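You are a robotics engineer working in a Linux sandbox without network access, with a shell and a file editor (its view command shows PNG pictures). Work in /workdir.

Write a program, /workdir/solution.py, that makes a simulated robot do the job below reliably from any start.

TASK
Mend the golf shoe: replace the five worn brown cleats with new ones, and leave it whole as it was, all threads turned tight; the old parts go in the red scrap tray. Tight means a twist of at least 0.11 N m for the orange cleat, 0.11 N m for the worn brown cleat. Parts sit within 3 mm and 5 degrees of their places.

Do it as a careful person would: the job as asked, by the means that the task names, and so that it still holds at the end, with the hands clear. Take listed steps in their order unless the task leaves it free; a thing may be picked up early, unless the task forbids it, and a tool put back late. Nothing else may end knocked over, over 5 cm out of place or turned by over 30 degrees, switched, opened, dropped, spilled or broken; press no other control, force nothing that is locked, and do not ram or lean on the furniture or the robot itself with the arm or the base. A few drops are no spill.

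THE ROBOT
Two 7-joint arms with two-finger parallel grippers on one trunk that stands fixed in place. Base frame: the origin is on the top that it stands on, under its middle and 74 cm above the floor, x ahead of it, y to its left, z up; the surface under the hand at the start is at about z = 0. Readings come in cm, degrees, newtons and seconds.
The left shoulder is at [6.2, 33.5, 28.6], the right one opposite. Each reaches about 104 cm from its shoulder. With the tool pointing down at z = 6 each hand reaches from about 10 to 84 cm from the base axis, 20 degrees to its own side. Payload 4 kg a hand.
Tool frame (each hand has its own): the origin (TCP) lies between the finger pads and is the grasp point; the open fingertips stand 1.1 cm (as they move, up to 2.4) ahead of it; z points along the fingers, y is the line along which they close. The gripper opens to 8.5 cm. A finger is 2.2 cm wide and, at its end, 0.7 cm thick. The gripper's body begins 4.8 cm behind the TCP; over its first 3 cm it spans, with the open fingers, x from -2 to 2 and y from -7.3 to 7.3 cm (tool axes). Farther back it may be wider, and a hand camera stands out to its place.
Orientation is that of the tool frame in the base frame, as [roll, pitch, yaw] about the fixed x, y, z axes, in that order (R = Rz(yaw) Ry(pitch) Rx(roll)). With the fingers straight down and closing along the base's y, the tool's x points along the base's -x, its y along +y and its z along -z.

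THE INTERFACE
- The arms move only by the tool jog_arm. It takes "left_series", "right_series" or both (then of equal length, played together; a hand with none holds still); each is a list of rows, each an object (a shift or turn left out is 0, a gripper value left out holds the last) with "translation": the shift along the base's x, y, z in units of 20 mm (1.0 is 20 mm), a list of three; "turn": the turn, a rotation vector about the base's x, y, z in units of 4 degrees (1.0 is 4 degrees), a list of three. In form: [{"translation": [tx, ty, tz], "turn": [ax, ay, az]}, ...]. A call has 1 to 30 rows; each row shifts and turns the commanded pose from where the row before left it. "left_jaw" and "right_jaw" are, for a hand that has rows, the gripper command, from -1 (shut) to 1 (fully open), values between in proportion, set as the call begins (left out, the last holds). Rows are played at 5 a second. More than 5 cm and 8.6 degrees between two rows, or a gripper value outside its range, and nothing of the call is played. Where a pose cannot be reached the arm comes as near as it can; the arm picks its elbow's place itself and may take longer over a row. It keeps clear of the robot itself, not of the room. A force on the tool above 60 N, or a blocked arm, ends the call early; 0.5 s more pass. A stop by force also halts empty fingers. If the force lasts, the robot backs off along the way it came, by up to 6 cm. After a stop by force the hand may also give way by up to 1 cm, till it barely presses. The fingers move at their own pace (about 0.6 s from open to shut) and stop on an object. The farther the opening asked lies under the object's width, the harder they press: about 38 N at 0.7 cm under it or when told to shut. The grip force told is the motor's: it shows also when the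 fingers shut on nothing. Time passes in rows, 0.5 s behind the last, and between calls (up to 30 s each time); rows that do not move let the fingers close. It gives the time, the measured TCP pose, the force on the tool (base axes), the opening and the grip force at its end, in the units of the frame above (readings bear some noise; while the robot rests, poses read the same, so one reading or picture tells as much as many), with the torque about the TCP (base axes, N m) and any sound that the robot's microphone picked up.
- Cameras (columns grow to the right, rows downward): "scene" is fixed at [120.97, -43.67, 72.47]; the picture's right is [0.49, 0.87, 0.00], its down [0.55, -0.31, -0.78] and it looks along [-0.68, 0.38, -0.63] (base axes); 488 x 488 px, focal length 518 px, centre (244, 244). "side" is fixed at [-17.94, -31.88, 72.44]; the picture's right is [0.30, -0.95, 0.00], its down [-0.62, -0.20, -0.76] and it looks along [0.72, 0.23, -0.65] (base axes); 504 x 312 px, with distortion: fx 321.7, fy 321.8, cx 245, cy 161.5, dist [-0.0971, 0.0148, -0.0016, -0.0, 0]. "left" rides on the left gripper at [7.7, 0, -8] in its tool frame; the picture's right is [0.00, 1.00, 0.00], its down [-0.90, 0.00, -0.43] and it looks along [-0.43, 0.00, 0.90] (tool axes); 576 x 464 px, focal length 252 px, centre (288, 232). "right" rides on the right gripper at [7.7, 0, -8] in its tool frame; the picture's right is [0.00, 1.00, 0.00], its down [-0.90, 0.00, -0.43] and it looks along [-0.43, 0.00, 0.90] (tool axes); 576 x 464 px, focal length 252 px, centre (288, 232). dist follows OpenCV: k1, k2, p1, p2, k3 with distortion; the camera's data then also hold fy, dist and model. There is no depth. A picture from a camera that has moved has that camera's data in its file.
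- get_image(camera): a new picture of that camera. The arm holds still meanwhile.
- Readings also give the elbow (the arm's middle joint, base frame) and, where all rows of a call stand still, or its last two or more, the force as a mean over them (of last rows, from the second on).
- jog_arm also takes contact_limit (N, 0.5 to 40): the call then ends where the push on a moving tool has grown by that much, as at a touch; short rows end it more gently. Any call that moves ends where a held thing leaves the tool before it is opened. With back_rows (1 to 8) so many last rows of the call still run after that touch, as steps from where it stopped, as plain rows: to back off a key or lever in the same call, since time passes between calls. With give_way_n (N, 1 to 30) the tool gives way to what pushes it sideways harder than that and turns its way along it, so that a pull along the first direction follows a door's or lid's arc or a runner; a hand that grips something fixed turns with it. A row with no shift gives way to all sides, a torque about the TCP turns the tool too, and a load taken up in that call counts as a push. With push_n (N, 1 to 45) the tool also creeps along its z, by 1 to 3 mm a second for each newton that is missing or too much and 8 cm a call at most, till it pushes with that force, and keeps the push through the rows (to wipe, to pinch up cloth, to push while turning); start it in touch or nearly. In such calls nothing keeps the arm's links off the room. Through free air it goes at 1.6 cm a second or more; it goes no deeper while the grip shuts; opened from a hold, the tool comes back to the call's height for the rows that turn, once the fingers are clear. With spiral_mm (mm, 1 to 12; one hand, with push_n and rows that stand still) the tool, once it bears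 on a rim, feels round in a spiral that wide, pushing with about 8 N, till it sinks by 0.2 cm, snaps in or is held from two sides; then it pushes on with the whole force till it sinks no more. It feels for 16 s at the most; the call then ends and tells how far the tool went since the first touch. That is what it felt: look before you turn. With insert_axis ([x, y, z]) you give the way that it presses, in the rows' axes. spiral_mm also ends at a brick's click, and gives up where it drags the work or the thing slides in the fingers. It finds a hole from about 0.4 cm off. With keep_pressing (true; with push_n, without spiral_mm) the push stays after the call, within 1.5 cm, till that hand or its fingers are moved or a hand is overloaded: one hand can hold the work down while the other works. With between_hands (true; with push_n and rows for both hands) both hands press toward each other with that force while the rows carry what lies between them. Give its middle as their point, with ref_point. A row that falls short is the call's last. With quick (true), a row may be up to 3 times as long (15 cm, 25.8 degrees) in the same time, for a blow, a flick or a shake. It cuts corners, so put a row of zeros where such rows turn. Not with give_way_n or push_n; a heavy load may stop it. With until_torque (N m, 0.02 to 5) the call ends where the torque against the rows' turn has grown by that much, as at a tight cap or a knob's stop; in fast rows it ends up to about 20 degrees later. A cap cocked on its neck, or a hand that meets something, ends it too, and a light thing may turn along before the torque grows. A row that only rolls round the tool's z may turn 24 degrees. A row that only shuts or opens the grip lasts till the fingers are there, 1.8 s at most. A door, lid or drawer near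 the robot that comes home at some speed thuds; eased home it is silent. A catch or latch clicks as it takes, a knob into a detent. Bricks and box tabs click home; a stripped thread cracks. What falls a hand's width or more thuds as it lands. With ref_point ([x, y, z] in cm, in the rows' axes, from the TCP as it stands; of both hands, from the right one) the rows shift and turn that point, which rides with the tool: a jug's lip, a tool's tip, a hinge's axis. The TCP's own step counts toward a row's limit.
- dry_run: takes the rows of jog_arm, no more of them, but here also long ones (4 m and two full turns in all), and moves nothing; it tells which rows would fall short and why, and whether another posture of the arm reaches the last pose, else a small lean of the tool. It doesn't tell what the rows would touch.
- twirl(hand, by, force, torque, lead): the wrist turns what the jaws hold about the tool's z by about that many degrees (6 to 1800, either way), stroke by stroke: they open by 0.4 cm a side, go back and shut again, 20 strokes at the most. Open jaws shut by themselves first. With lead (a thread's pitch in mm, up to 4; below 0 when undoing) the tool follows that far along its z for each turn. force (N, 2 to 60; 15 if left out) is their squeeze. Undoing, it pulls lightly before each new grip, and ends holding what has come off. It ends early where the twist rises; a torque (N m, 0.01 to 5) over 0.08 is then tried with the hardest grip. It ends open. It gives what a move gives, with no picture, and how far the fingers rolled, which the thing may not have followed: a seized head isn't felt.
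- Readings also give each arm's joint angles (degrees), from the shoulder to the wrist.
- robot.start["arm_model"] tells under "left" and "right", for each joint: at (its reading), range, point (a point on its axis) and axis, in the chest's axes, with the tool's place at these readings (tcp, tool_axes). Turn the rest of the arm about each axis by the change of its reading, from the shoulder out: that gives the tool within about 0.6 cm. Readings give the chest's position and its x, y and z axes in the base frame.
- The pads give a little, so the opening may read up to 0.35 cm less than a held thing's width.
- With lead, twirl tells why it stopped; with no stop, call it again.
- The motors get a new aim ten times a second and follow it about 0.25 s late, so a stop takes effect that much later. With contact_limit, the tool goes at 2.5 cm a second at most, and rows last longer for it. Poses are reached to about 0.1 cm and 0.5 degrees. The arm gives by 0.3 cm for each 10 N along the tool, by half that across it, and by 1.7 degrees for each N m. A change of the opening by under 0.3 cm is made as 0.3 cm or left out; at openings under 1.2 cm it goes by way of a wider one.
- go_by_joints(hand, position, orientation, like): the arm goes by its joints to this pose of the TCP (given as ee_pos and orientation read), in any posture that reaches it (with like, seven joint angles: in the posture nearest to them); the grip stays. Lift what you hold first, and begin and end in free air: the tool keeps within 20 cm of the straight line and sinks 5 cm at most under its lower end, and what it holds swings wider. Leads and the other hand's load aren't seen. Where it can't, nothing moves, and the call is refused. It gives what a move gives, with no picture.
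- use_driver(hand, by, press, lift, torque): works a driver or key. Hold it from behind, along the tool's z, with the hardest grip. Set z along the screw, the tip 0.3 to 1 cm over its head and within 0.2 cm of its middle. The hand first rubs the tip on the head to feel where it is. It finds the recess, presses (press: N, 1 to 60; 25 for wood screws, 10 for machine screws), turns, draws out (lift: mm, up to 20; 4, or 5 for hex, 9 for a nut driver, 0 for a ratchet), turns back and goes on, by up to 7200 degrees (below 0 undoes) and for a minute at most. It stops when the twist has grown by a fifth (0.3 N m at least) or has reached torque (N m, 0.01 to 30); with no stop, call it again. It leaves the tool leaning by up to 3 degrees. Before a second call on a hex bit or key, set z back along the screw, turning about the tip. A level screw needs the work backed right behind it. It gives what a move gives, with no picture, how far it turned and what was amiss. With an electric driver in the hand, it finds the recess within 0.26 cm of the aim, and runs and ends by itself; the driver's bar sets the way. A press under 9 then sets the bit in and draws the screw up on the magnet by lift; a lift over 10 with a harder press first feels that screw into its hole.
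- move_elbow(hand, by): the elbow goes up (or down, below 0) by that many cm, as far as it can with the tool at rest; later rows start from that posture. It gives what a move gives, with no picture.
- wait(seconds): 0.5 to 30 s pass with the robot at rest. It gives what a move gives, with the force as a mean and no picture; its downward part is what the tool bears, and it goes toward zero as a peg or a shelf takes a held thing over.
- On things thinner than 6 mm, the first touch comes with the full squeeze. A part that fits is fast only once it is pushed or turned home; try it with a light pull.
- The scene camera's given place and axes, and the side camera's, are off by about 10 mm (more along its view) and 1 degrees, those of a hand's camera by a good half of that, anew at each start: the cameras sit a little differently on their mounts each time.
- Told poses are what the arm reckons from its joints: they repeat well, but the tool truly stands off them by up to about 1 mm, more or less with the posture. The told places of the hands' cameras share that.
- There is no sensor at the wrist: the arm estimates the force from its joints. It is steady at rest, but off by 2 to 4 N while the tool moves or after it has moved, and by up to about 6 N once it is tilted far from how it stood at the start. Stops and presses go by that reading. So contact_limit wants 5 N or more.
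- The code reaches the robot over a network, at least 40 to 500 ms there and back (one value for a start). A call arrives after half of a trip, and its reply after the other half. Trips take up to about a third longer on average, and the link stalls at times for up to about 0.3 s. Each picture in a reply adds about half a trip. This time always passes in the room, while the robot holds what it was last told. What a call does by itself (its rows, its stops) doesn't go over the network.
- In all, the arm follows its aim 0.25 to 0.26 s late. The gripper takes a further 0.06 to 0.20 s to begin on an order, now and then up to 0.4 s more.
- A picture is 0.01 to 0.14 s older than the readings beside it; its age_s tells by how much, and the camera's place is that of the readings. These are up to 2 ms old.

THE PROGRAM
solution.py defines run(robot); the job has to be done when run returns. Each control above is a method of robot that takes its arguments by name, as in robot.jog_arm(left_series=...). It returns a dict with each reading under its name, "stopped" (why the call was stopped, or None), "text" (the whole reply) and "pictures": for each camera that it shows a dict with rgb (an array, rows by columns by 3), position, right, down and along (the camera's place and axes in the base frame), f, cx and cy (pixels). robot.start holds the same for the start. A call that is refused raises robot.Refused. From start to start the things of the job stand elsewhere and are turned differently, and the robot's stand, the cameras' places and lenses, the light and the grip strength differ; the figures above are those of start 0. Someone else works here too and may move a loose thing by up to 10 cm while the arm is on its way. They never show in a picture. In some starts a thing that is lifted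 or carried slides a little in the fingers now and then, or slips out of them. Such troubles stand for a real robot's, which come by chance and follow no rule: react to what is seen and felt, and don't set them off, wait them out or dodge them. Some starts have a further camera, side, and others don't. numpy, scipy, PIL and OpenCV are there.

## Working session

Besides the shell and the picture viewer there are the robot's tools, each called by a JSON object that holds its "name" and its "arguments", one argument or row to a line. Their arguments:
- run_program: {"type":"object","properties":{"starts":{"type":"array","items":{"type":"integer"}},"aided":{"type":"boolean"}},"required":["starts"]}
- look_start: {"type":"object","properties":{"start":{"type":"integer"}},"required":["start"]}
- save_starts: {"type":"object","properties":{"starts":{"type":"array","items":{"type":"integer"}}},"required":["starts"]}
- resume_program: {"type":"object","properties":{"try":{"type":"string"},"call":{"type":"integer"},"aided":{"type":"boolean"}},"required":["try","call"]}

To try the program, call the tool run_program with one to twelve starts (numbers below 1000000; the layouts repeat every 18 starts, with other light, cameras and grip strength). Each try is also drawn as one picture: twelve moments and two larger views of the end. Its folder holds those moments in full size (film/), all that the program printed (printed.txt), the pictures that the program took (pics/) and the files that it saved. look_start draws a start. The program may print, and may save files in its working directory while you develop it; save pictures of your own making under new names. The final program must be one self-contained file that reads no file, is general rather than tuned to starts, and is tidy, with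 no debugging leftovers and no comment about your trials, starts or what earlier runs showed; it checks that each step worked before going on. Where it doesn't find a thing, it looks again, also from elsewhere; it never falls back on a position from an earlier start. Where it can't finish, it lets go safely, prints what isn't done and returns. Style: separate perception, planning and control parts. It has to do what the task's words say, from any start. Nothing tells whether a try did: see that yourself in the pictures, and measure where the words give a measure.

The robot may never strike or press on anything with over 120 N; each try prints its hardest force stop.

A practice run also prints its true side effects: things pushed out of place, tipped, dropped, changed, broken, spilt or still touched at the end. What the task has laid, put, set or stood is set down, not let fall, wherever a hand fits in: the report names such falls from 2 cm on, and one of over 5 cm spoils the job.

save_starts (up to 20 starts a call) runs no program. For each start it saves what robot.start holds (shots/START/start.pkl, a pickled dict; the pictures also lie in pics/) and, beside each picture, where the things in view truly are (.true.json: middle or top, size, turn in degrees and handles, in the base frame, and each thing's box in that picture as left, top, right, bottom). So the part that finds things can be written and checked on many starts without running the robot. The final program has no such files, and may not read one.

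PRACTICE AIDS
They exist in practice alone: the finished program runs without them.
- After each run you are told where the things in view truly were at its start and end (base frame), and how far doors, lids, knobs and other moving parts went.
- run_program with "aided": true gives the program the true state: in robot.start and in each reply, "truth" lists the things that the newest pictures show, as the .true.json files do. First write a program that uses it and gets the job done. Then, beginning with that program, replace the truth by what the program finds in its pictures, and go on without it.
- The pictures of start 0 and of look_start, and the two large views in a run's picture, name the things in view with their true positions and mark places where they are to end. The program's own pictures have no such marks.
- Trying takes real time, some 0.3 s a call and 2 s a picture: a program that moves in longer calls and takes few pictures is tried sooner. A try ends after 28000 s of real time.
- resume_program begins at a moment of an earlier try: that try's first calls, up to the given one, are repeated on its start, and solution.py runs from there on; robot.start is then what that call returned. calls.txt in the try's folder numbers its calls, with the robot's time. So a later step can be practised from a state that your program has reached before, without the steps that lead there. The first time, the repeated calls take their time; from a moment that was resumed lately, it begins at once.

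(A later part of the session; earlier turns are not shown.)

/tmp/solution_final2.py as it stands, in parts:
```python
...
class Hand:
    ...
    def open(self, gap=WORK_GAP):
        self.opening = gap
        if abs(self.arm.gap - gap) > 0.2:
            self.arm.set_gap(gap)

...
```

{"name": "run_program", "arguments": {
  "starts": [2016,2017,2018,2020,2023,2025,2026,2027,2028,2030,2032,2033]
}}

```text
start 2016: the program ran to its end; ended at 1061 s after 585 calls; force stops 0; side effects: none; picture: runs/024_start2016/film.png
truly, at the start (base frame, cm): orange cleat middle [86.0, -0.7, 1.1], turned 110.0 degrees; orange cleat middle [65.2, 9.1, 0.7], turned 150.0 degrees; orange cleat middle [52.0, -6.6, 12.7], turned 0.0 degrees; orange cleat middle [93.2, -4.5, 0.7], turned -134.0 degrees; orange cleat middle [65.2, -12.3, 0.7], turned 153.0 degrees; orange cleat middle [62.7, 3.4, 0.7], turned 147.0 degrees; orange cleat middle [62.4, -3.5, 12.7], turned 0.0 degrees; worn brown cleat middle [38.8, -5.7, 12.7], turned 0.0 degrees; worn brown cleat middle [38.8, -1.3, 12.7], turned 0.0 degrees; worn brown cleat middle [52.0, -0.4, 12.7], turned 0.0 degrees; worn brown cleat middle [57.5, -6.7, 12.7], turned 0.0 degrees; worn brown cleat middle [57.5, -0.3, 12.7], turned 0.0 degrees; red scrap tray top [20.0, -3.5, 0.4], turned 0.0 degrees; leaflet middle [57.1, 28.9, 13.3], turned 1.0 degrees; red scrap tray middle [20.0, -3.5, 1.5], turned 0.0 degrees
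truly, at the end (base frame, cm): orange cleat middle [57.5, -6.7, 12.7], turned -4.0 degrees; orange cleat middle [38.8, -1.3, 12.7], turned -37.0 degrees; orange cleat middle [52.0, -6.6, 12.7], turned 0.0 degrees; orange cleat middle [57.5, -0.3, 12.7], turned 18.0 degrees; orange cleat middle [52.0, -0.4, 12.7], turned 66.0 degrees; orange cleat middle [38.8, -5.7, 12.7], turned 44.0 degrees; orange cleat middle [62.4, -3.5, 12.7], turned 0.0 degrees; worn brown cleat middle [24.2, -3.3, 1.1], turned -171.0 degrees; worn brown cleat middle [15.7, -1.6, 1.1], turned 2.0 degrees; worn brown cleat middle [20.0, -1.4, 1.1], turned 15.0 degrees; worn brown cleat middle [15.8, -5.8, 1.1], turned -165.0 degrees; worn brown cleat middle [20.1, -5.8, 1.1], turned -166.0 degrees; red scrap tray top [20.0, -3.5, 0.4], turned 0.0 degrees
Done: all cleats are new and tight, the worn ones are in the tray.

start 2017: the program ran to its end; ended at 1077 s after 573 calls; force stops 0; side effects: none; picture: runs/024_start2017/film.png
truly, at the start (base frame, cm): orange cleat middle [23.2, 8.9, 0.7], turned 125.0 degrees; orange cleat middle [23.2, 16.1, 0.7], turned 123.0 degrees; orange cleat middle [48.0, 6.6, 12.7], turned 180.0 degrees; orange cleat middle [32.0, -4.4, 0.7], turned -122.0 degrees; orange cleat middle [50.3, -8.0, 0.7], turned -50.0 degrees; orange cleat middle [32.5, 3.8, 0.7], turned 1.0 degrees; orange cleat middle [37.6, 3.5, 12.7], turned 180.0 degrees; worn brown cleat middle [61.2, 5.7, 12.7], turned 180.0 degrees; worn brown cleat middle [61.2, 1.3, 12.7], turned 180.0 degrees; worn brown cleat middle [48.0, 0.4, 12.7], turned 180.0 degrees; worn brown cleat middle [42.5, 6.7, 12.7], turned 180.0 degrees; worn brown cleat middle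 [42.5, 0.3, 12.7], turned 180.0 degrees; red scrap tray top [80.0, 3.5, 0.4], turned -180.0 degrees; leaflet middle [59.7, -22.4, 13.3], turned 180.0 degrees; white cleat holder middle [19.0, 2.1, 0.9], turned 179.0 degrees
truly, at the end (base frame, cm): orange cleat middle [42.5, 6.7, 12.7], turned 105.0 degrees; orange cleat middle [42.5, 0.3, 12.7], turned -39.0 degrees; orange cleat middle [48.0, 6.6, 12.7], turned 180.0 degrees; orange cleat middle [48.0, 0.4, 12.7], turned 103.0 degrees; orange cleat middle [61.2, 5.7, 12.7], turned 145.0 degrees; orange cleat middle [61.2, 1.3, 12.7], turned -72.0 degrees; orange cleat middle [37.6, 3.5, 12.7], turned 180.0 degrees; worn brown cleat middle [75.4, 6.0, 1.1], turned 76.0 degrees; worn brown cleat middle [82.0, 6.7, 1.1], turned 67.0 degrees; worn brown cleat middle [80.0, 0.7, 1.1], turned 16.0 degrees; worn brown cleat middle [77.3, 3.8, 1.1], turned 47.0 degrees; worn brown cleat middle [84.1, 3.4, 1.1], turned 55.0 degrees; red scrap tray top [80.1, 3.7, 0.4], turned -179.0 degrees
Setback: the cleat has slipped out of the fingers
Setback: the cleat has moved
Done: all cleats are new and tight, the worn ones are in the tray.

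start 2018: the program ran to its end; ended at 1075 s after 570 calls; force stops 0; side effects: none; picture: runs/024_start2018/film.png
truly, at the start (base frame, cm): orange cleat middle [45.9, -12.9, 0.7], turned 134.0 degrees; orange cleat middle [81.9, 7.7, 0.7], turned -19.0 degrees; orange cleat middle [52.0, -6.6, 12.7], turned 0.0 degrees; orange cleat middle [72.3, -12.2, 0.7], turned -81.0 degrees; orange cleat middle [46.0, 4.2, 0.7], turned 145.0 degrees; orange cleat middle [67.6, -9.6, 0.7], turned -89.0 degrees; orange cleat middle [62.4, -3.5, 12.7], turned 0.0 degrees; worn brown cleat middle [38.8, -5.7, 12.7], turned 0.0 degrees; worn brown cleat middle [38.8, -1.3, 12.7], turned 0.0 degrees; worn brown cleat middle [52.0, -0.4, 12.7], turned 0.0 degrees; worn brown cleat middle [57.5, -6.7, 12.7], turned 0.0 degrees; worn brown cleat middle [57.5, -0.3, 12.7], turned 0.0 degrees; red scrap tray top [20.0, -3.5, 0.4], turned 0.0 degrees; leaflet middle [41.1, 21.0, 13.3], turned -4.0 degrees; red scrap tray middle [20.0, -3.5, 1.5], turned 0.0 degrees
truly, at the end (base frame, cm): orange cleat middle [38.8, -1.3, 12.7], turned -45.0 degrees; orange cleat middle [57.5, -0.3, 12.7], turned -180.0 degrees; orange cleat middle [52.0, -6.6, 12.7], turned 0.0 degrees; orange cleat middle [57.5, -6.7, 12.7], turned 30.0 degrees; orange cleat middle [38.8, -5.7, 12.7], turned 51.0 degrees; orange cleat middle [52.0, -0.4, 12.7], turned 171.0 degrees; orange cleat middle [62.4, -3.5, 12.7], turned 0.0 degrees; worn brown cleat middle [24.2, -1.1, 1.1], turned -172.0 degrees; worn brown cleat middle [15.8, -1.3, 1.1], turned -175.0 degrees; worn brown cleat middle [19.9, -1.2, 1.1], turned -165.0 degrees; worn brown cleat middle [24.6, -5.8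, 1.1], turned 17.0 degrees; worn brown cleat middle [16.2, -5.8, 1.1], turned 15.0 degrees; red scrap tray top [20.0, -3.5, 0.4], turned 0.0 degrees
Setback: the cleat has moved
Done: all cleats are new and tight, the worn ones are in the tray.

start 2020: the program ran to its end; ended at 1040 s after 578 calls; force stops 0; side effects: none; picture: runs/024_start2020/film.png
truly, at the start (base frame, cm): orange cleat middle [54.8, 5.2, 0.7], turned -171.0 degrees; orange cleat middle [75.8, -11.5, 0.7], turned -3.0 degrees; orange cleat middle [47.0, -6.6, 12.7], turned 0.0 degrees; orange cleat middle [60.7, -17.7, 2.0], turned -124.0 degrees; orange cleat middle [47.4, 5.4, 0.7], turned 143.0 degrees; orange cleat middle [85.7, -2.6, 0.7], turned -153.0 degrees; orange cleat middle [57.4, -3.5, 12.7], turned 0.0 degrees; worn brown cleat middle [33.8, -5.7, 12.7], turned 0.0 degrees; worn brown cleat middle [33.8, -1.3, 12.7], turned 0.0 degrees; worn brown cleat middle [47.0, -0.4, 12.7], turned 0.0 degrees; worn brown cleat middle [52.5, -6.7, 12.7], turned 0.0 degrees; worn brown cleat middle [52.5, -0.3, 12.7], turned 0.0 degrees; red scrap tray top [15.0, -3.5, 0.4], turned 0.0 degrees; leaflet middle [35.0, 22.9, 13.3], turned 7.0 degrees
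truly, at the end (base frame, cm): orange cleat middle [33.8, -1.3, 12.7], turned -87.0 degrees; orange cleat middle [52.5, -6.7, 12.7], turned 34.0 degrees; orange cleat middle [47.0, -6.6, 12.7], turned 0.0 degrees; orange cleat middle [47.0, -0.4, 12.7], turned 160.0 degrees; orange cleat middle [33.8, -5.7, 12.7], turned -68.0 degrees; orange cleat middle [52.5, -0.3, 12.7], turned 6.0 degrees; orange cleat middle [57.4, -3.5, 12.7], turned 0.0 degrees; worn brown cleat middle [18.9, -1.1, 1.1], turned 1.0 degrees; worn brown cleat middle [12.8, -0.8, 1.1], turned -126.0 degrees; worn brown cleat middle [19.2, -5.7, 1.1], turned -170.0 degrees; worn brown cleat middle [10.7, -5.8, 1.1], turned -165.0 degrees; worn brown cleat middle [14.9, -5.8, 1.1], turned -166.0 degrees; red scrap tray top [15.0, -3.5, 0.4], turned 0.0 degrees
Done: all cleats are new and tight, the worn ones are in the tray.

start 2023: the program ran to its end; ended at 1013 s after 544 calls; force stops 0; side effects: none; picture: runs/024_start2023/film.png
truly, at the start (base frame, cm): orange cleat middle [89.1, 2.2, 0.7], turned -54.0 degrees; orange cleat middle [58.9, -15.0, 0.7], turned -79.0 degrees; orange cleat middle [52.0, -6.6, 12.7], turned 0.0 degrees; orange cleat middle [72.4, -10.9, 0.7], turned -7.0 degrees; orange cleat middle [82.4, -16.4, 0.7], turned 119.0 degrees; orange cleat middle [91.8, -3.5, 0.7], turned 56.0 degrees; orange cleat middle [62.4, -3.5, 12.7], turned 0.0 degrees; worn brown cleat middle [38.8, -5.7, 12.7], turned 0.0 degrees; worn brown cleat middle [38.8, -1.3, 12.7], turned 0.0 degrees; worn brown cleat middle [52.0, -0.4, 12.7], turned 0.0 degrees; worn brown cleat middle [57.5, -6.7, 12.7], turned 0.0 degrees; worn brown cleat middle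 [57.5, -0.3, 12.7], turned 0.0 degrees; red scrap tray top [20.0, -3.5, 0.4], turned 0.0 degrees; leaflet middle [59.6, 17.6, 13.3], turned 4.0 degrees; red scrap tray middle [20.0, -3.5, 1.5], turned 0.0 degrees
truly, at the end (base frame, cm): orange cleat middle [57.5, -6.7, 12.7], turned 118.0 degrees; orange cleat middle [38.8, -5.7, 12.7], turned 163.0 degrees; orange cleat middle [52.0, -6.6, 12.7], turned 0.0 degrees; orange cleat middle [38.8, -1.3, 12.7], turned 109.0 degrees; orange cleat middle [52.0, -0.4, 12.7], turned -55.0 degrees; orange cleat middle [57.5, -0.3, 12.7], turned -121.0 degrees; orange cleat middle [62.4, -3.5, 12.7], turned 0.0 degrees; worn brown cleat middle [24.0, -3.2, 1.1], turned -173.0 degrees; worn brown cleat middle [15.7, -1.3, 1.1], turned 2.0 degrees; worn brown cleat middle [20.0, -1.2, 1.1], turned 15.0 degrees; worn brown cleat middle [15.7, -5.8, 1.1], turned -164.0 degrees; worn brown cleat middle [19.9, -5.8, 1.1], turned -164.0 degrees; red scrap tray top [20.0, -3.5, 0.4], turned 0.0 degrees
Setback: the cleat has moved
Done: all cleats are new and tight, the worn ones are in the tray.

start 2025: the program ran to its end; ended at 937 s after 516 calls; force stops 0; side effects: none; picture: runs/024_start2025/film.png
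truly, at the start (base frame, cm): orange cleat middle [92.9, -3.0, 0.7], turned -62.0 degrees; orange cleat middle [76.4, 8.8, 0.7], turned -12.0 degrees; orange cleat middle [52.0, -6.6, 12.7], turned 0.0 degrees; orange cleat middle [73.8, -13.9, 0.7], turned -180.0 degrees; orange cleat middle [54.7, -14.5, 0.7], turned -149.0 degrees; orange cleat middle [82.3, 4.8, 0.7], turned -68.0 degrees; orange cleat middle [62.4, -3.5, 12.7], turned 0.0 degrees; worn brown cleat middle [38.8, -5.7, 12.7], turned 0.0 degrees; worn brown cleat middle [38.8, -1.3, 12.7], turned 0.0 degrees; worn brown cleat middle [52.0, -0.4, 12.7], turned 0.0 degrees; worn brown cleat middle [57.5, -6.7, 12.7], turned 0.0 degrees; worn brown cleat middle [57.5, -0.3, 12.7], turned 0.0 degrees; red scrap tray top [20.0, -3.5, 0.4], turned 0.0 degrees; leaflet middle [52.0, 27.5, 13.3], turned 6.0 degrees; red scrap tray middle [20.0, -3.5, 1.5], turned 0.0 degrees
truly, at the end (base frame, cm): orange cleat middle [57.5, -0.3, 12.7], turned 127.0 degrees; orange cleat middle [52.0, -0.4, 12.7], turned -179.0 degrees; orange cleat middle [52.0, -6.6, 12.7], turned 0.0 degrees; orange cleat middle [38.8, -1.3, 12.7], turned 100.0 degrees; orange cleat middle [38.8, -5.7, 12.7], turned 145.0 degrees; orange cleat middle [57.5, -6.7, 12.7], turned -94.0 degrees; orange cleat middle [62.4, -3.5, 12.7], turned 0.0 degrees; worn brown cleat middle [24.1, -1.2, 1.1], turned -173.0 degrees; worn brown cleat middle [15.6, -1.2, 1.1], turned -179.0 degrees; worn brown cleat middle [19.9, -1.2, 1.1], turned -167.0 degrees; worn brown cleat middle [24.2, -5.8, 1.1], turned 15.0 degrees; worn brown cleat middle [15.8, -5.9, 1.1], turned 14.0 degrees; red scrap tray top [20.0, -3.5, 0.4], turned 0.0 degrees
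Done: all cleats are new and tight, the worn ones are in the tray.

start 2026: the program ran to its end; ended at 1140 s after 578 calls; force stops 0; side effects: none; picture: runs/024_start2026/film.png
truly, at the start (base frame, cm): orange cleat middle [40.1, -42.5, 0.7], turned 134.0 degrees; orange cleat middle [26.5, -41.8, 0.7], turned 97.0 degrees; orange cleat middle [28.4, -27.0, 12.7], turned -90.0 degrees; orange cleat middle [21.0, -48.7, 0.7], turned 22.0 degrees; orange cleat middle [25.7, -18.0, 0.7], turned 108.0 degrees; orange cleat middle [19.7, -58.1, 0.7], turned 41.0 degrees; orange cleat middle [31.5, -37.4, 12.7], turned -90.0 degrees; worn brown cleat middle [29.3, -13.8, 12.7], turned -90.0 degrees; worn brown cleat middle [33.7, -13.8, 12.7], turned -90.0 degrees; worn brown cleat middle [34.6, -27.0, 12.7], turned -90.0 degrees; worn brown cleat middle [28.3, -32.5, 12.7], turned -90.0 degrees; worn brown cleat middle [34.7, -32.5, 12.7], turned -90.0 degrees; red scrap tray top [31.5, 5.0, 0.4], turned -90.0 degrees; white cleat holder middle [31.5, -53.0, 0.9], turned -90.0 degrees; leaflet middle [58.0, -23.9, 13.3], turned -101.0 degrees; red scrap tray middle [31.5, 5.0, 1.5], turned -90.0 degrees
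truly, at the end (base frame, cm): orange cleat middle [34.6, -27.0, 12.7], turned 32.0 degrees; orange cleat middle [33.7, -13.8, 12.7], turned 4.0 degrees; orange cleat middle [28.4, -27.0, 12.7], turned -90.0 degrees; orange cleat middle [28.3, -32.5, 12.7], turned -132.0 degrees; orange cleat middle [29.3, -13.8, 12.7], turned -4.0 degrees; orange cleat middle [34.7, -32.5, 12.7], turned 178.0 degrees; orange cleat middle [31.5, -37.4, 12.7], turned -90.0 degrees; worn brown cleat middle [29.2, 0.9, 1.1], turned -172.0 degrees; worn brown cleat middle [29.2, 9.3, 1.1], turned -165.0 degrees; worn brown cleat middle [33.9, 0.9, 1.1], turned -144.0 degrees; worn brown cleat middle [33.8, 9.5, 1.1], turned -135.0 degrees; worn brown cleat middle [33.8, 5.1, 1.1], turned -135.0 degrees; red scrap tray top [31.5, 5.0, 0.4], turned -90.0 degrees; white cleat holder middle [31.5, -53.0, 0.9], turned -90.0 degrees
Done: all cleats are new and tight, the worn ones are in the tray.

start 2027: the program ran to its end; ended at 1079 s after 536 calls; force stops 0; side effects: none; picture: runs/024_start2027/film.png
truly, at the start (base frame, cm): orange cleat middle [94.0, 4.2, 0.7], turned 43.0 degrees; orange cleat middle [54.6, 5.2, 0.7], turned -172.0 degrees; orange cleat middle [57.0, -6.6, 12.7], turned 0.0 degrees; orange cleat middle [96.6, -4.2, 0.7], turned 29.0 degrees; orange cleat middle [85.6, 8.4, 0.7], turned -159.0 degrees; orange cleat middle [65.6, 3.2, 0.7], turned 85.0 degrees; orange cleat middle [67.4, -3.5, 12.7], turned 0.0 degrees; worn brown cleat middle [43.8, -5.7, 12.7], turned 0.0 degrees; worn brown cleat middle [43.8, -1.3, 12.7], turned 0.0 degrees; worn brown cleat middle [57.0, -0.4, 12.7], turned 0.0 degrees; worn brown cleat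 middle [62.5, -6.7, 12.7], turned 0.0 degrees; worn brown cleat middle [62.5, -0.3, 12.7], turned 0.0 degrees; red scrap tray top [25.0, -3.5, 0.4], turned 0.0 degrees; red scrap tray middle [25.0, -3.5, 1.5], turned 0.0 degrees; leaflet middle [59.6, 28.8, 13.3], turned 4.0 degrees
truly, at the end (base frame, cm): orange cleat middle [62.5, -6.7, 12.7], turned -160.0 degrees; orange cleat middle [43.8, -5.7, 12.7], turned -71.0 degrees; orange cleat middle [57.0, -6.6, 12.7], turned 0.0 degrees; orange cleat middle [62.5, -0.3, 12.7], turned -146.0 degrees; orange cleat middle [57.0, -0.4, 12.7], turned 37.0 degrees; orange cleat middle [43.8, -1.3, 12.7], turned -14.0 degrees; orange cleat middle [67.4, -3.5, 12.7], turned 0.0 degrees; worn brown cleat middle [29.1, -1.1, 1.1], turned -168.0 degrees; worn brown cleat middle [20.7, -1.1, 1.1], turned -174.0 degrees; worn brown cleat middle [24.9, -1.1, 1.1], turned -166.0 degrees; worn brown cleat middle [27.1, -6.0, 1.1], turned -44.0 degrees; worn brown cleat middle [20.8, -5.9, 1.1], turned 15.0 degrees; red scrap tray top [25.0, -3.5, 0.4], turned 0.0 degrees
Done: all cleats are new and tight, the worn ones are in the tray.

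start 2028: the program ran to its end; ended at 978 s after 529 calls; force stops 0; side effects: none; picture: runs/024_start2028/film.png
truly, at the start (base frame, cm): orange cleat middle [67.3, -12.2, 0.7], turned -175.0 degrees; orange cleat middle [76.9, 8.1, 0.7], turned 84.0 degrees; orange cleat middle [57.0, -6.6, 12.7], turned 0.0 degrees; orange cleat middle [63.8, 6.7, 0.7], turned -75.0 degrees; orange cleat middle [96.2, -1.7, 0.7], turned 93.0 degrees; orange cleat middle [74.4, -13.6, 0.7], turned 44.0 degrees; orange cleat middle [67.4, -3.5, 12.7], turned 0.0 degrees; worn brown cleat middle [43.8, -5.7, 12.7], turned 0.0 degrees; worn brown cleat middle [43.8, -1.3, 12.7], turned 0.0 degrees; worn brown cleat middle [57.0, -0.4, 12.7], turned 0.0 degrees; worn brown cleat middle [62.5, -6.7, 12.7], turned 0.0 degrees; worn brown cleat middle [62.5, -0.3, 12.7], turned 0.0 degrees; red scrap tray top [25.0, -3.5, 0.4], turned 0.0 degrees; leaflet middle [52.8, 26.1, 13.3], turned 12.0 degrees; red scrap tray middle [25.0, -3.5, 1.5], turned 0.0 degrees
truly, at the end (base frame, cm): orange cleat middle [43.8, -1.3, 12.7], turned 69.0 degrees; orange cleat middle [62.5, -6.7, 12.7], turned -83.0 degrees; orange cleat middle [57.0, -6.6, 12.7], turned 0.0 degrees; orange cleat middle [43.8, -5.7, 12.7], turned -16.0 degrees; orange cleat middle [62.5, -0.3, 12.7], turned -83.0 degrees; orange cleat middle [57.0, -0.4, 12.7], turned 151.0 degrees; orange cleat middle [67.4, -3.5, 12.7], turned 0.0 degrees; worn brown cleat middle [29.3, -1.0, 1.1], turned -168.0 degrees; worn brown cleat middle [29.3, -5.8, 1.1], turned -173.0 degrees; worn brown cleat middle [21.1, -1.2, 1.1], turned 15.0 degrees; worn brown cleat middle [25.1, -1.0, 1.1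], turned -164.0 degrees; worn brown cleat middle [25.2, -5.8, 1.1], turned -164.0 degrees; red scrap tray top [25.0, -3.5, 0.4], turned 0.0 degrees
Setback: the cleat has moved
Done: all cleats are new and tight, the worn ones are in the tray.

start 2030: the program ran to its end; ended at 1167 s after 581 calls; force stops 0; side effects: none; picture: runs/024_start2030/film.png
truly, at the start (base frame, cm): orange cleat middle [59.9, -13.9, 0.7], turned 38.0 degrees; orange cleat middle [88.1, 0.2, 0.7], turned -37.0 degrees; orange cleat middle [52.0, -6.6, 12.7], turned 0.0 degrees; orange cleat middle [77.1, 7.4, 0.7], turned 3.0 degrees; orange cleat middle [73.2, -3.9, 0.7], turned -16.0 degrees; orange cleat middle [55.4, 7.6, 0.7], turned -152.0 degrees; orange cleat middle [62.4, -3.5, 12.7], turned 0.0 degrees; worn brown cleat middle [38.8, -5.7, 12.7], turned 0.0 degrees; worn brown cleat middle [38.8, -1.3, 12.7], turned 0.0 degrees; worn brown cleat middle [52.0, -0.4, 12.7], turned 0.0 degrees; worn brown cleat middle [57.5, -6.7, 12.7], turned 0.0 degrees; worn brown cleat middle [57.5, -0.3, 12.7], turned 0.0 degrees; red scrap tray top [20.0, -3.5, 0.4], turned 0.0 degrees; leaflet middle [55.9, 24.2, 13.3], turned -4.0 degrees; red scrap tray middle [20.0, -3.5, 1.5], turned 0.0 degrees
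truly, at the end (base frame, cm): orange cleat middle [38.8, -1.3, 12.7], turned 9.0 degrees; orange cleat middle [57.5, -0.3, 12.7], turned 141.0 degrees; orange cleat middle [52.0, -6.6, 12.7], turned 0.0 degrees; orange cleat middle [57.5, -6.7, 12.7], turned 147.0 degrees; orange cleat middle [52.0, -0.4, 12.7], turned -54.0 degrees; orange cleat middle [38.8, -5.7, 12.7], turned -80.0 degrees; orange cleat middle [62.4, -3.5, 12.7], turned 0.0 degrees; worn brown cleat middle [24.1, -3.2, 1.1], turned 156.0 degrees; worn brown cleat middle [15.8, -1.1, 1.1], turned 1.0 degrees; worn brown cleat middle [20.0, -1.1, 1.1], turned 14.0 degrees; worn brown cleat middle [15.6, -5.7, 1.1], turned -165.0 degrees; worn brown cleat middle [19.8, -5.7, 1.1], turned -166.0 degrees; red scrap tray top [20.0, -3.5, 0.4], turned 0.0 degrees
Done: all cleats are new and tight, the worn ones are in the tray.

start 2032: the program ran to its end; ended at 1040 s after 577 calls; force stops 0; side effects: none; picture: runs/024_start2032/film.png
truly, at the start (base frame, cm): orange cleat middle [51.7, -14.2, 0.7], turned 17.0 degrees; orange cleat middle [65.5, -14.3, 0.7], turned -61.0 degrees; orange cleat middle [52.0, -6.6, 12.7], turned 0.0 degrees; orange cleat middle [79.0, 6.1, 0.7], turned 104.0 degrees; orange cleat middle [47.1, -12.3, 0.7], turned 90.0 degrees; orange cleat middle [91.4, -4.7, 0.7], turned -17.0 degrees; orange cleat middle [62.4, -3.5, 12.7], turned 0.0 degrees; worn brown cleat middle [38.8, -5.7, 12.7], turned 0.0 degrees; worn brown cleat middle [38.8, -1.3, 12.7], turned 0.0 degrees; worn brown cleat middle [52.0, -0.4, 12.7], turned 0.0 degrees; worn brown cleat middle [57.5, -6.7, 12.7], turned 0.0 degrees; worn brown cleat middle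 [57.5, -0.3, 12.7], turned 0.0 degrees; red scrap tray top [20.0, -3.5, 0.4], turned 0.0 degrees; leaflet middle [41.0, 24.7, 13.3], turned 16.0 degrees; red scrap tray middle [20.0, -3.5, 1.5], turned 0.0 degrees
truly, at the end (base frame, cm): orange cleat middle [38.8, -1.3, 12.7], turned -48.0 degrees; orange cleat middle [52.0, -0.4, 12.7], turned 51.0 degrees; orange cleat middle [52.0, -6.6, 12.7], turned 0.0 degrees; orange cleat middle [57.5, -6.7, 12.7], turned -102.0 degrees; orange cleat middle [38.8, -5.7, 12.7], turned -19.0 degrees; orange cleat middle [57.5, -0.3, 12.7], turned 166.0 degrees; orange cleat middle [62.4, -3.5, 12.7], turned 0.0 degrees; worn brown cleat middle [24.3, -1.3, 1.1], turned -171.0 degrees; worn brown cleat middle [15.8, -1.3, 1.1], turned -178.0 degrees; worn brown cleat middle [20.1, -1.2, 1.1], turned -165.0 degrees; worn brown cleat middle [24.4, -5.8, 1.1], turned 16.0 degrees; worn brown cleat middle [15.9, -5.7, 1.1], turned 15.0 degrees; red scrap tray top [20.0, -3.5, 0.4], turned 0.0 degrees
Done: all cleats are new and tight, the worn ones are in the tray.

start 2033: the program ran to its end; ended at 1131 s after 524 calls; force stops 0; side effects: none; picture: runs/024_start2033/film.png
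truly, at the start (base frame, cm): orange cleat middle [33.4, -1.6, 0.7], turned -51.0 degrees; orange cleat middle [7.8, 4.6, 0.7], turned -109.0 degrees; orange cleat middle [48.0, 6.6, 12.7], turned 180.0 degrees; orange cleat middle [44.8, 13.1, 0.7], turned 160.0 degrees; orange cleat middle [12.8, -3.5, 0.7], turned 99.0 degrees; orange cleat middle [43.3, -3.7, 0.7], turned -88.0 degrees; orange cleat middle [37.6, 3.5, 12.7], turned 180.0 degrees; worn brown cleat middle [61.2, 5.7, 12.7], turned 180.0 degrees; worn brown cleat middle [61.2, 1.3, 12.7], turned 180.0 degrees; worn brown cleat middle [48.0, 0.4, 12.7], turned 180.0 degrees; worn brown cleat middle [42.5, 6.7, 12.7], turned 180.0 degrees; worn brown cleat middle [42.5, 0.3, 12.7], turned 180.0 degrees; red scrap tray top [80.0, 3.5, 0.4], turned -180.0 degrees; leaflet middle [50.0, -28.2, 13.3], turned 174.0 degrees
truly, at the end (base frame, cm): orange cleat middle [48.0, 0.4, 12.7], turned -129.0 degrees; orange cleat middle [42.5, 0.3, 12.7], turned 21.0 degrees; orange cleat middle [48.0, 6.6, 12.7], turned 180.0 degrees; orange cleat middle [61.2, 5.7, 12.7], turned -137.0 degrees; orange cleat middle [42.5, 6.7, 12.7], turned -19.0 degrees; orange cleat middle [61.2, 1.3, 12.7], turned 135.0 degrees; orange cleat middle [37.6, 3.5, 12.7], turned 180.0 degrees; worn brown cleat middle [75.7, 3.6, 1.1], turned 65.0 degrees; worn brown cleat middle [80.2, 1.2, 1.1], turned 45.0 degrees; worn brown cleat middle [84.7, 3.7, 1.1], turned 47.0 degrees; worn brown cleat middle [80.1, 5.9, 1.1], turned 48.0 degrees; worn brown cleat middle [76.4, 6.1, 1.1], turned 56.0 degrees; red scrap tray top [79.9, 3.5, 0.4], turned -180.0 degrees
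Done: all cleats are new and tight, the worn ones are in the tray.
```

View /workdir/runs/024_start2017/film.png

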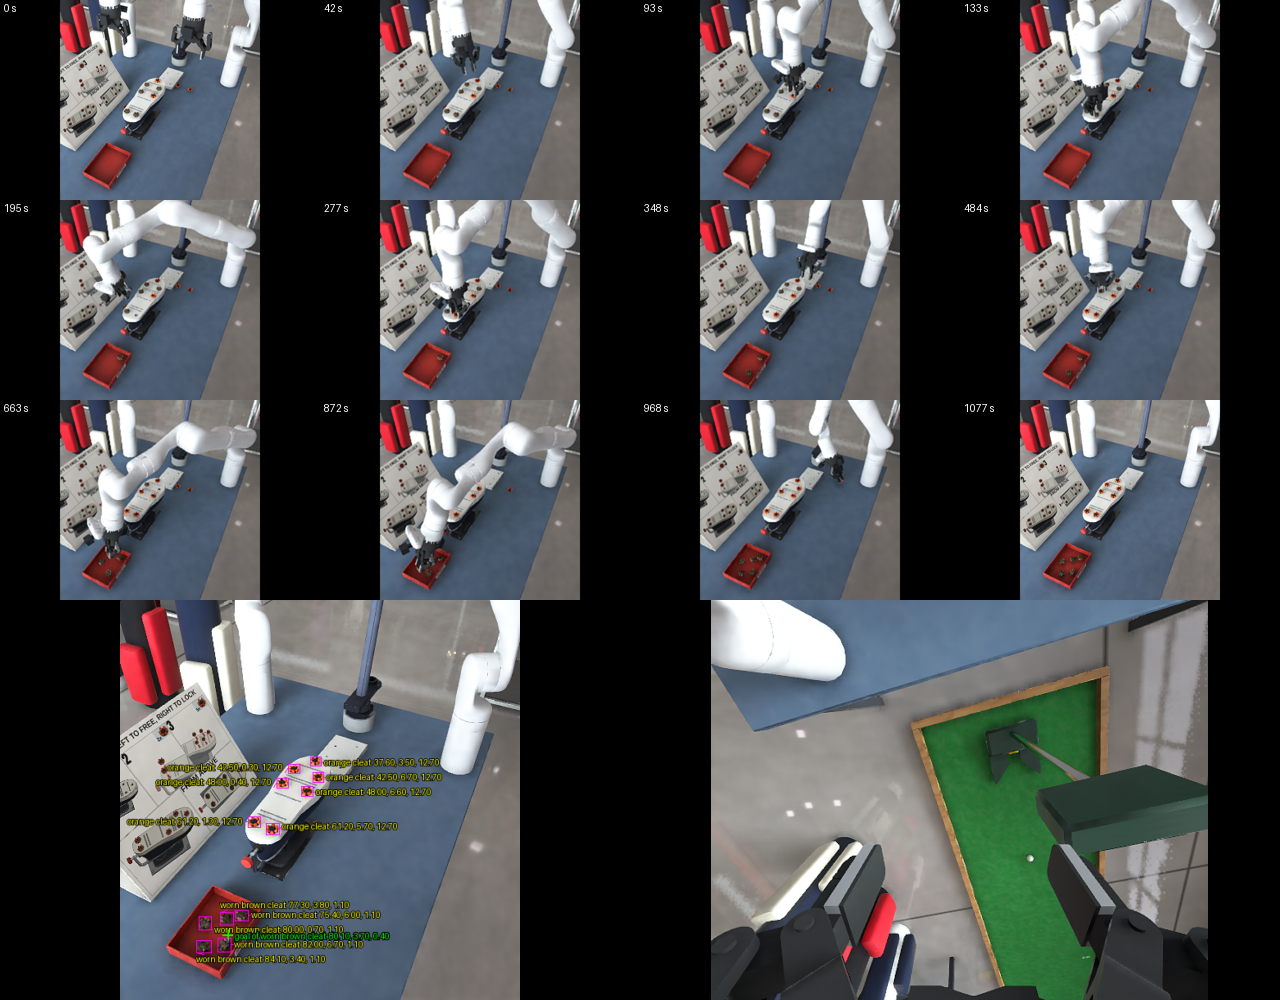

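```bash
cd /workdir && cmp solution.py /tmp/solution_final2.py && echo same && awk 'length>120' solution.py | wc -l && python - <<'EOF'
import ast,re,collections
src=open('solution.py').read(); t=ast.parse(src)
words=collections.Counter(re.findall(r'[A-Za-z_]\w*',src))
names=set()
for n in ast.walk(t):
    if isinstance(n,(ast.FunctionDef,ast.ClassDef)): names.add(n.name)
    elif isinstance(n,ast.Name) and isinstance(n.ctx,ast.Store): names.add(n.id)
    elif isinstance(n,ast.Attribute) and isinstance(n.ctx,ast.Store): names.add(n.attr)
    elif isinstance(n,ast.alias): names.add((n.asname or n.name).split('.')[0])
print('used once:',[n for n in names if words[n]<2])
EOF
grep -n -i "truth\|trial\|pickle\|debug\|earlier run\|start [0-9]" solution.py; grep -n "print(" solution.py; grep -n "#" solution.py | grep -v "=====" | cut -c1-150
```

```text
same
0
used once: ['__matmul__', '__call__', 'run']
1778:                print("Setback:", trouble)
2014:        print("Stopping:", repr(reason))
2017:        print("Not done - " + "; ".join(undone))
2019:        print("Done: all cleats are new and tight, the worn ones are in the tray.")
18:# Shapes of the things and of the hand
24:# A cleat's origin is the middle of its head; its z points from the stem to the legs.
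29:# A leg's sections (z, inner radius, outer radius, half width); a worn leg lacks the last.
31:# The stem, the disc and the hub, each as two circles (radius, z).
34:# The shoe's origin is on the table under the middle of its sole; its x points to the toe.
43:# The leaflet's origin is the middle of its lower edge; its face leans back along y.
46:# The hand, in its tool frame.
49:# From each gap the fingers close on a cleat's rim, faces or stem, and then stand within these limits.
52:SIGHT = np.array([-0.3007, 0.0, 0.9537])  # a line of sight just clear of the fingers
167:# Perception
305:# ---- Large things: found by templates of where their colour is and is not -------------
434:# ---- Cleats: found by drawing them and comparing the drawing with the pictures --------
653:# Planning
906:# ---- What stands where ----------------------------------------------------------------
927:        self.attempts = []  # the sightings that a hand has gone for and not got
928:        self.watched = set()  # the kinds of loose cleats that each picture is searched for
929:        self.ground = LEAFLET_HEIGHT + 0.5  # the hands stay above this till the table is surveyed
1080:# ---- Grasps: a cleat's angle in the hand is 0 if the stem points ahead ----------------
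1085:GOOD_HOLD = 0.35  # how far inside the pads' edges a cleat's origin should be
1273:# Control
1394:    SHUT, FIRM = 0.0, 2.0  # the openings to ask for a hard grip on a cleat, and for a gentler one
1395:    TIGHT = 0.15  # N m
1400:        self.kind, self.held = None, None  # the cleat in the fingers, and its pose in the tool frame
1401:        self.opening = WORK_GAP  # how wide the fingers stood when they were last open
1402:        self.shoe = None  # the shoe's pose as this arm measures it
1405:        self.failed_travels = 0  # in a row
1407:    # ---- Moving and looking
1514:    # ---- Loose cleats
1629:    # ---- Cleats in the sole
1757:    # The fingers' gap, the least room and the least slack for a grasp. Both hands try a group before the next one.
1767:        self.hand = None  # the one that is at work
1824:    # ---- Finding things
1919:    # ---- The steps
2013:    except Exception as reason:  # whatever stops the job, the hand still lets go and gets clear
```

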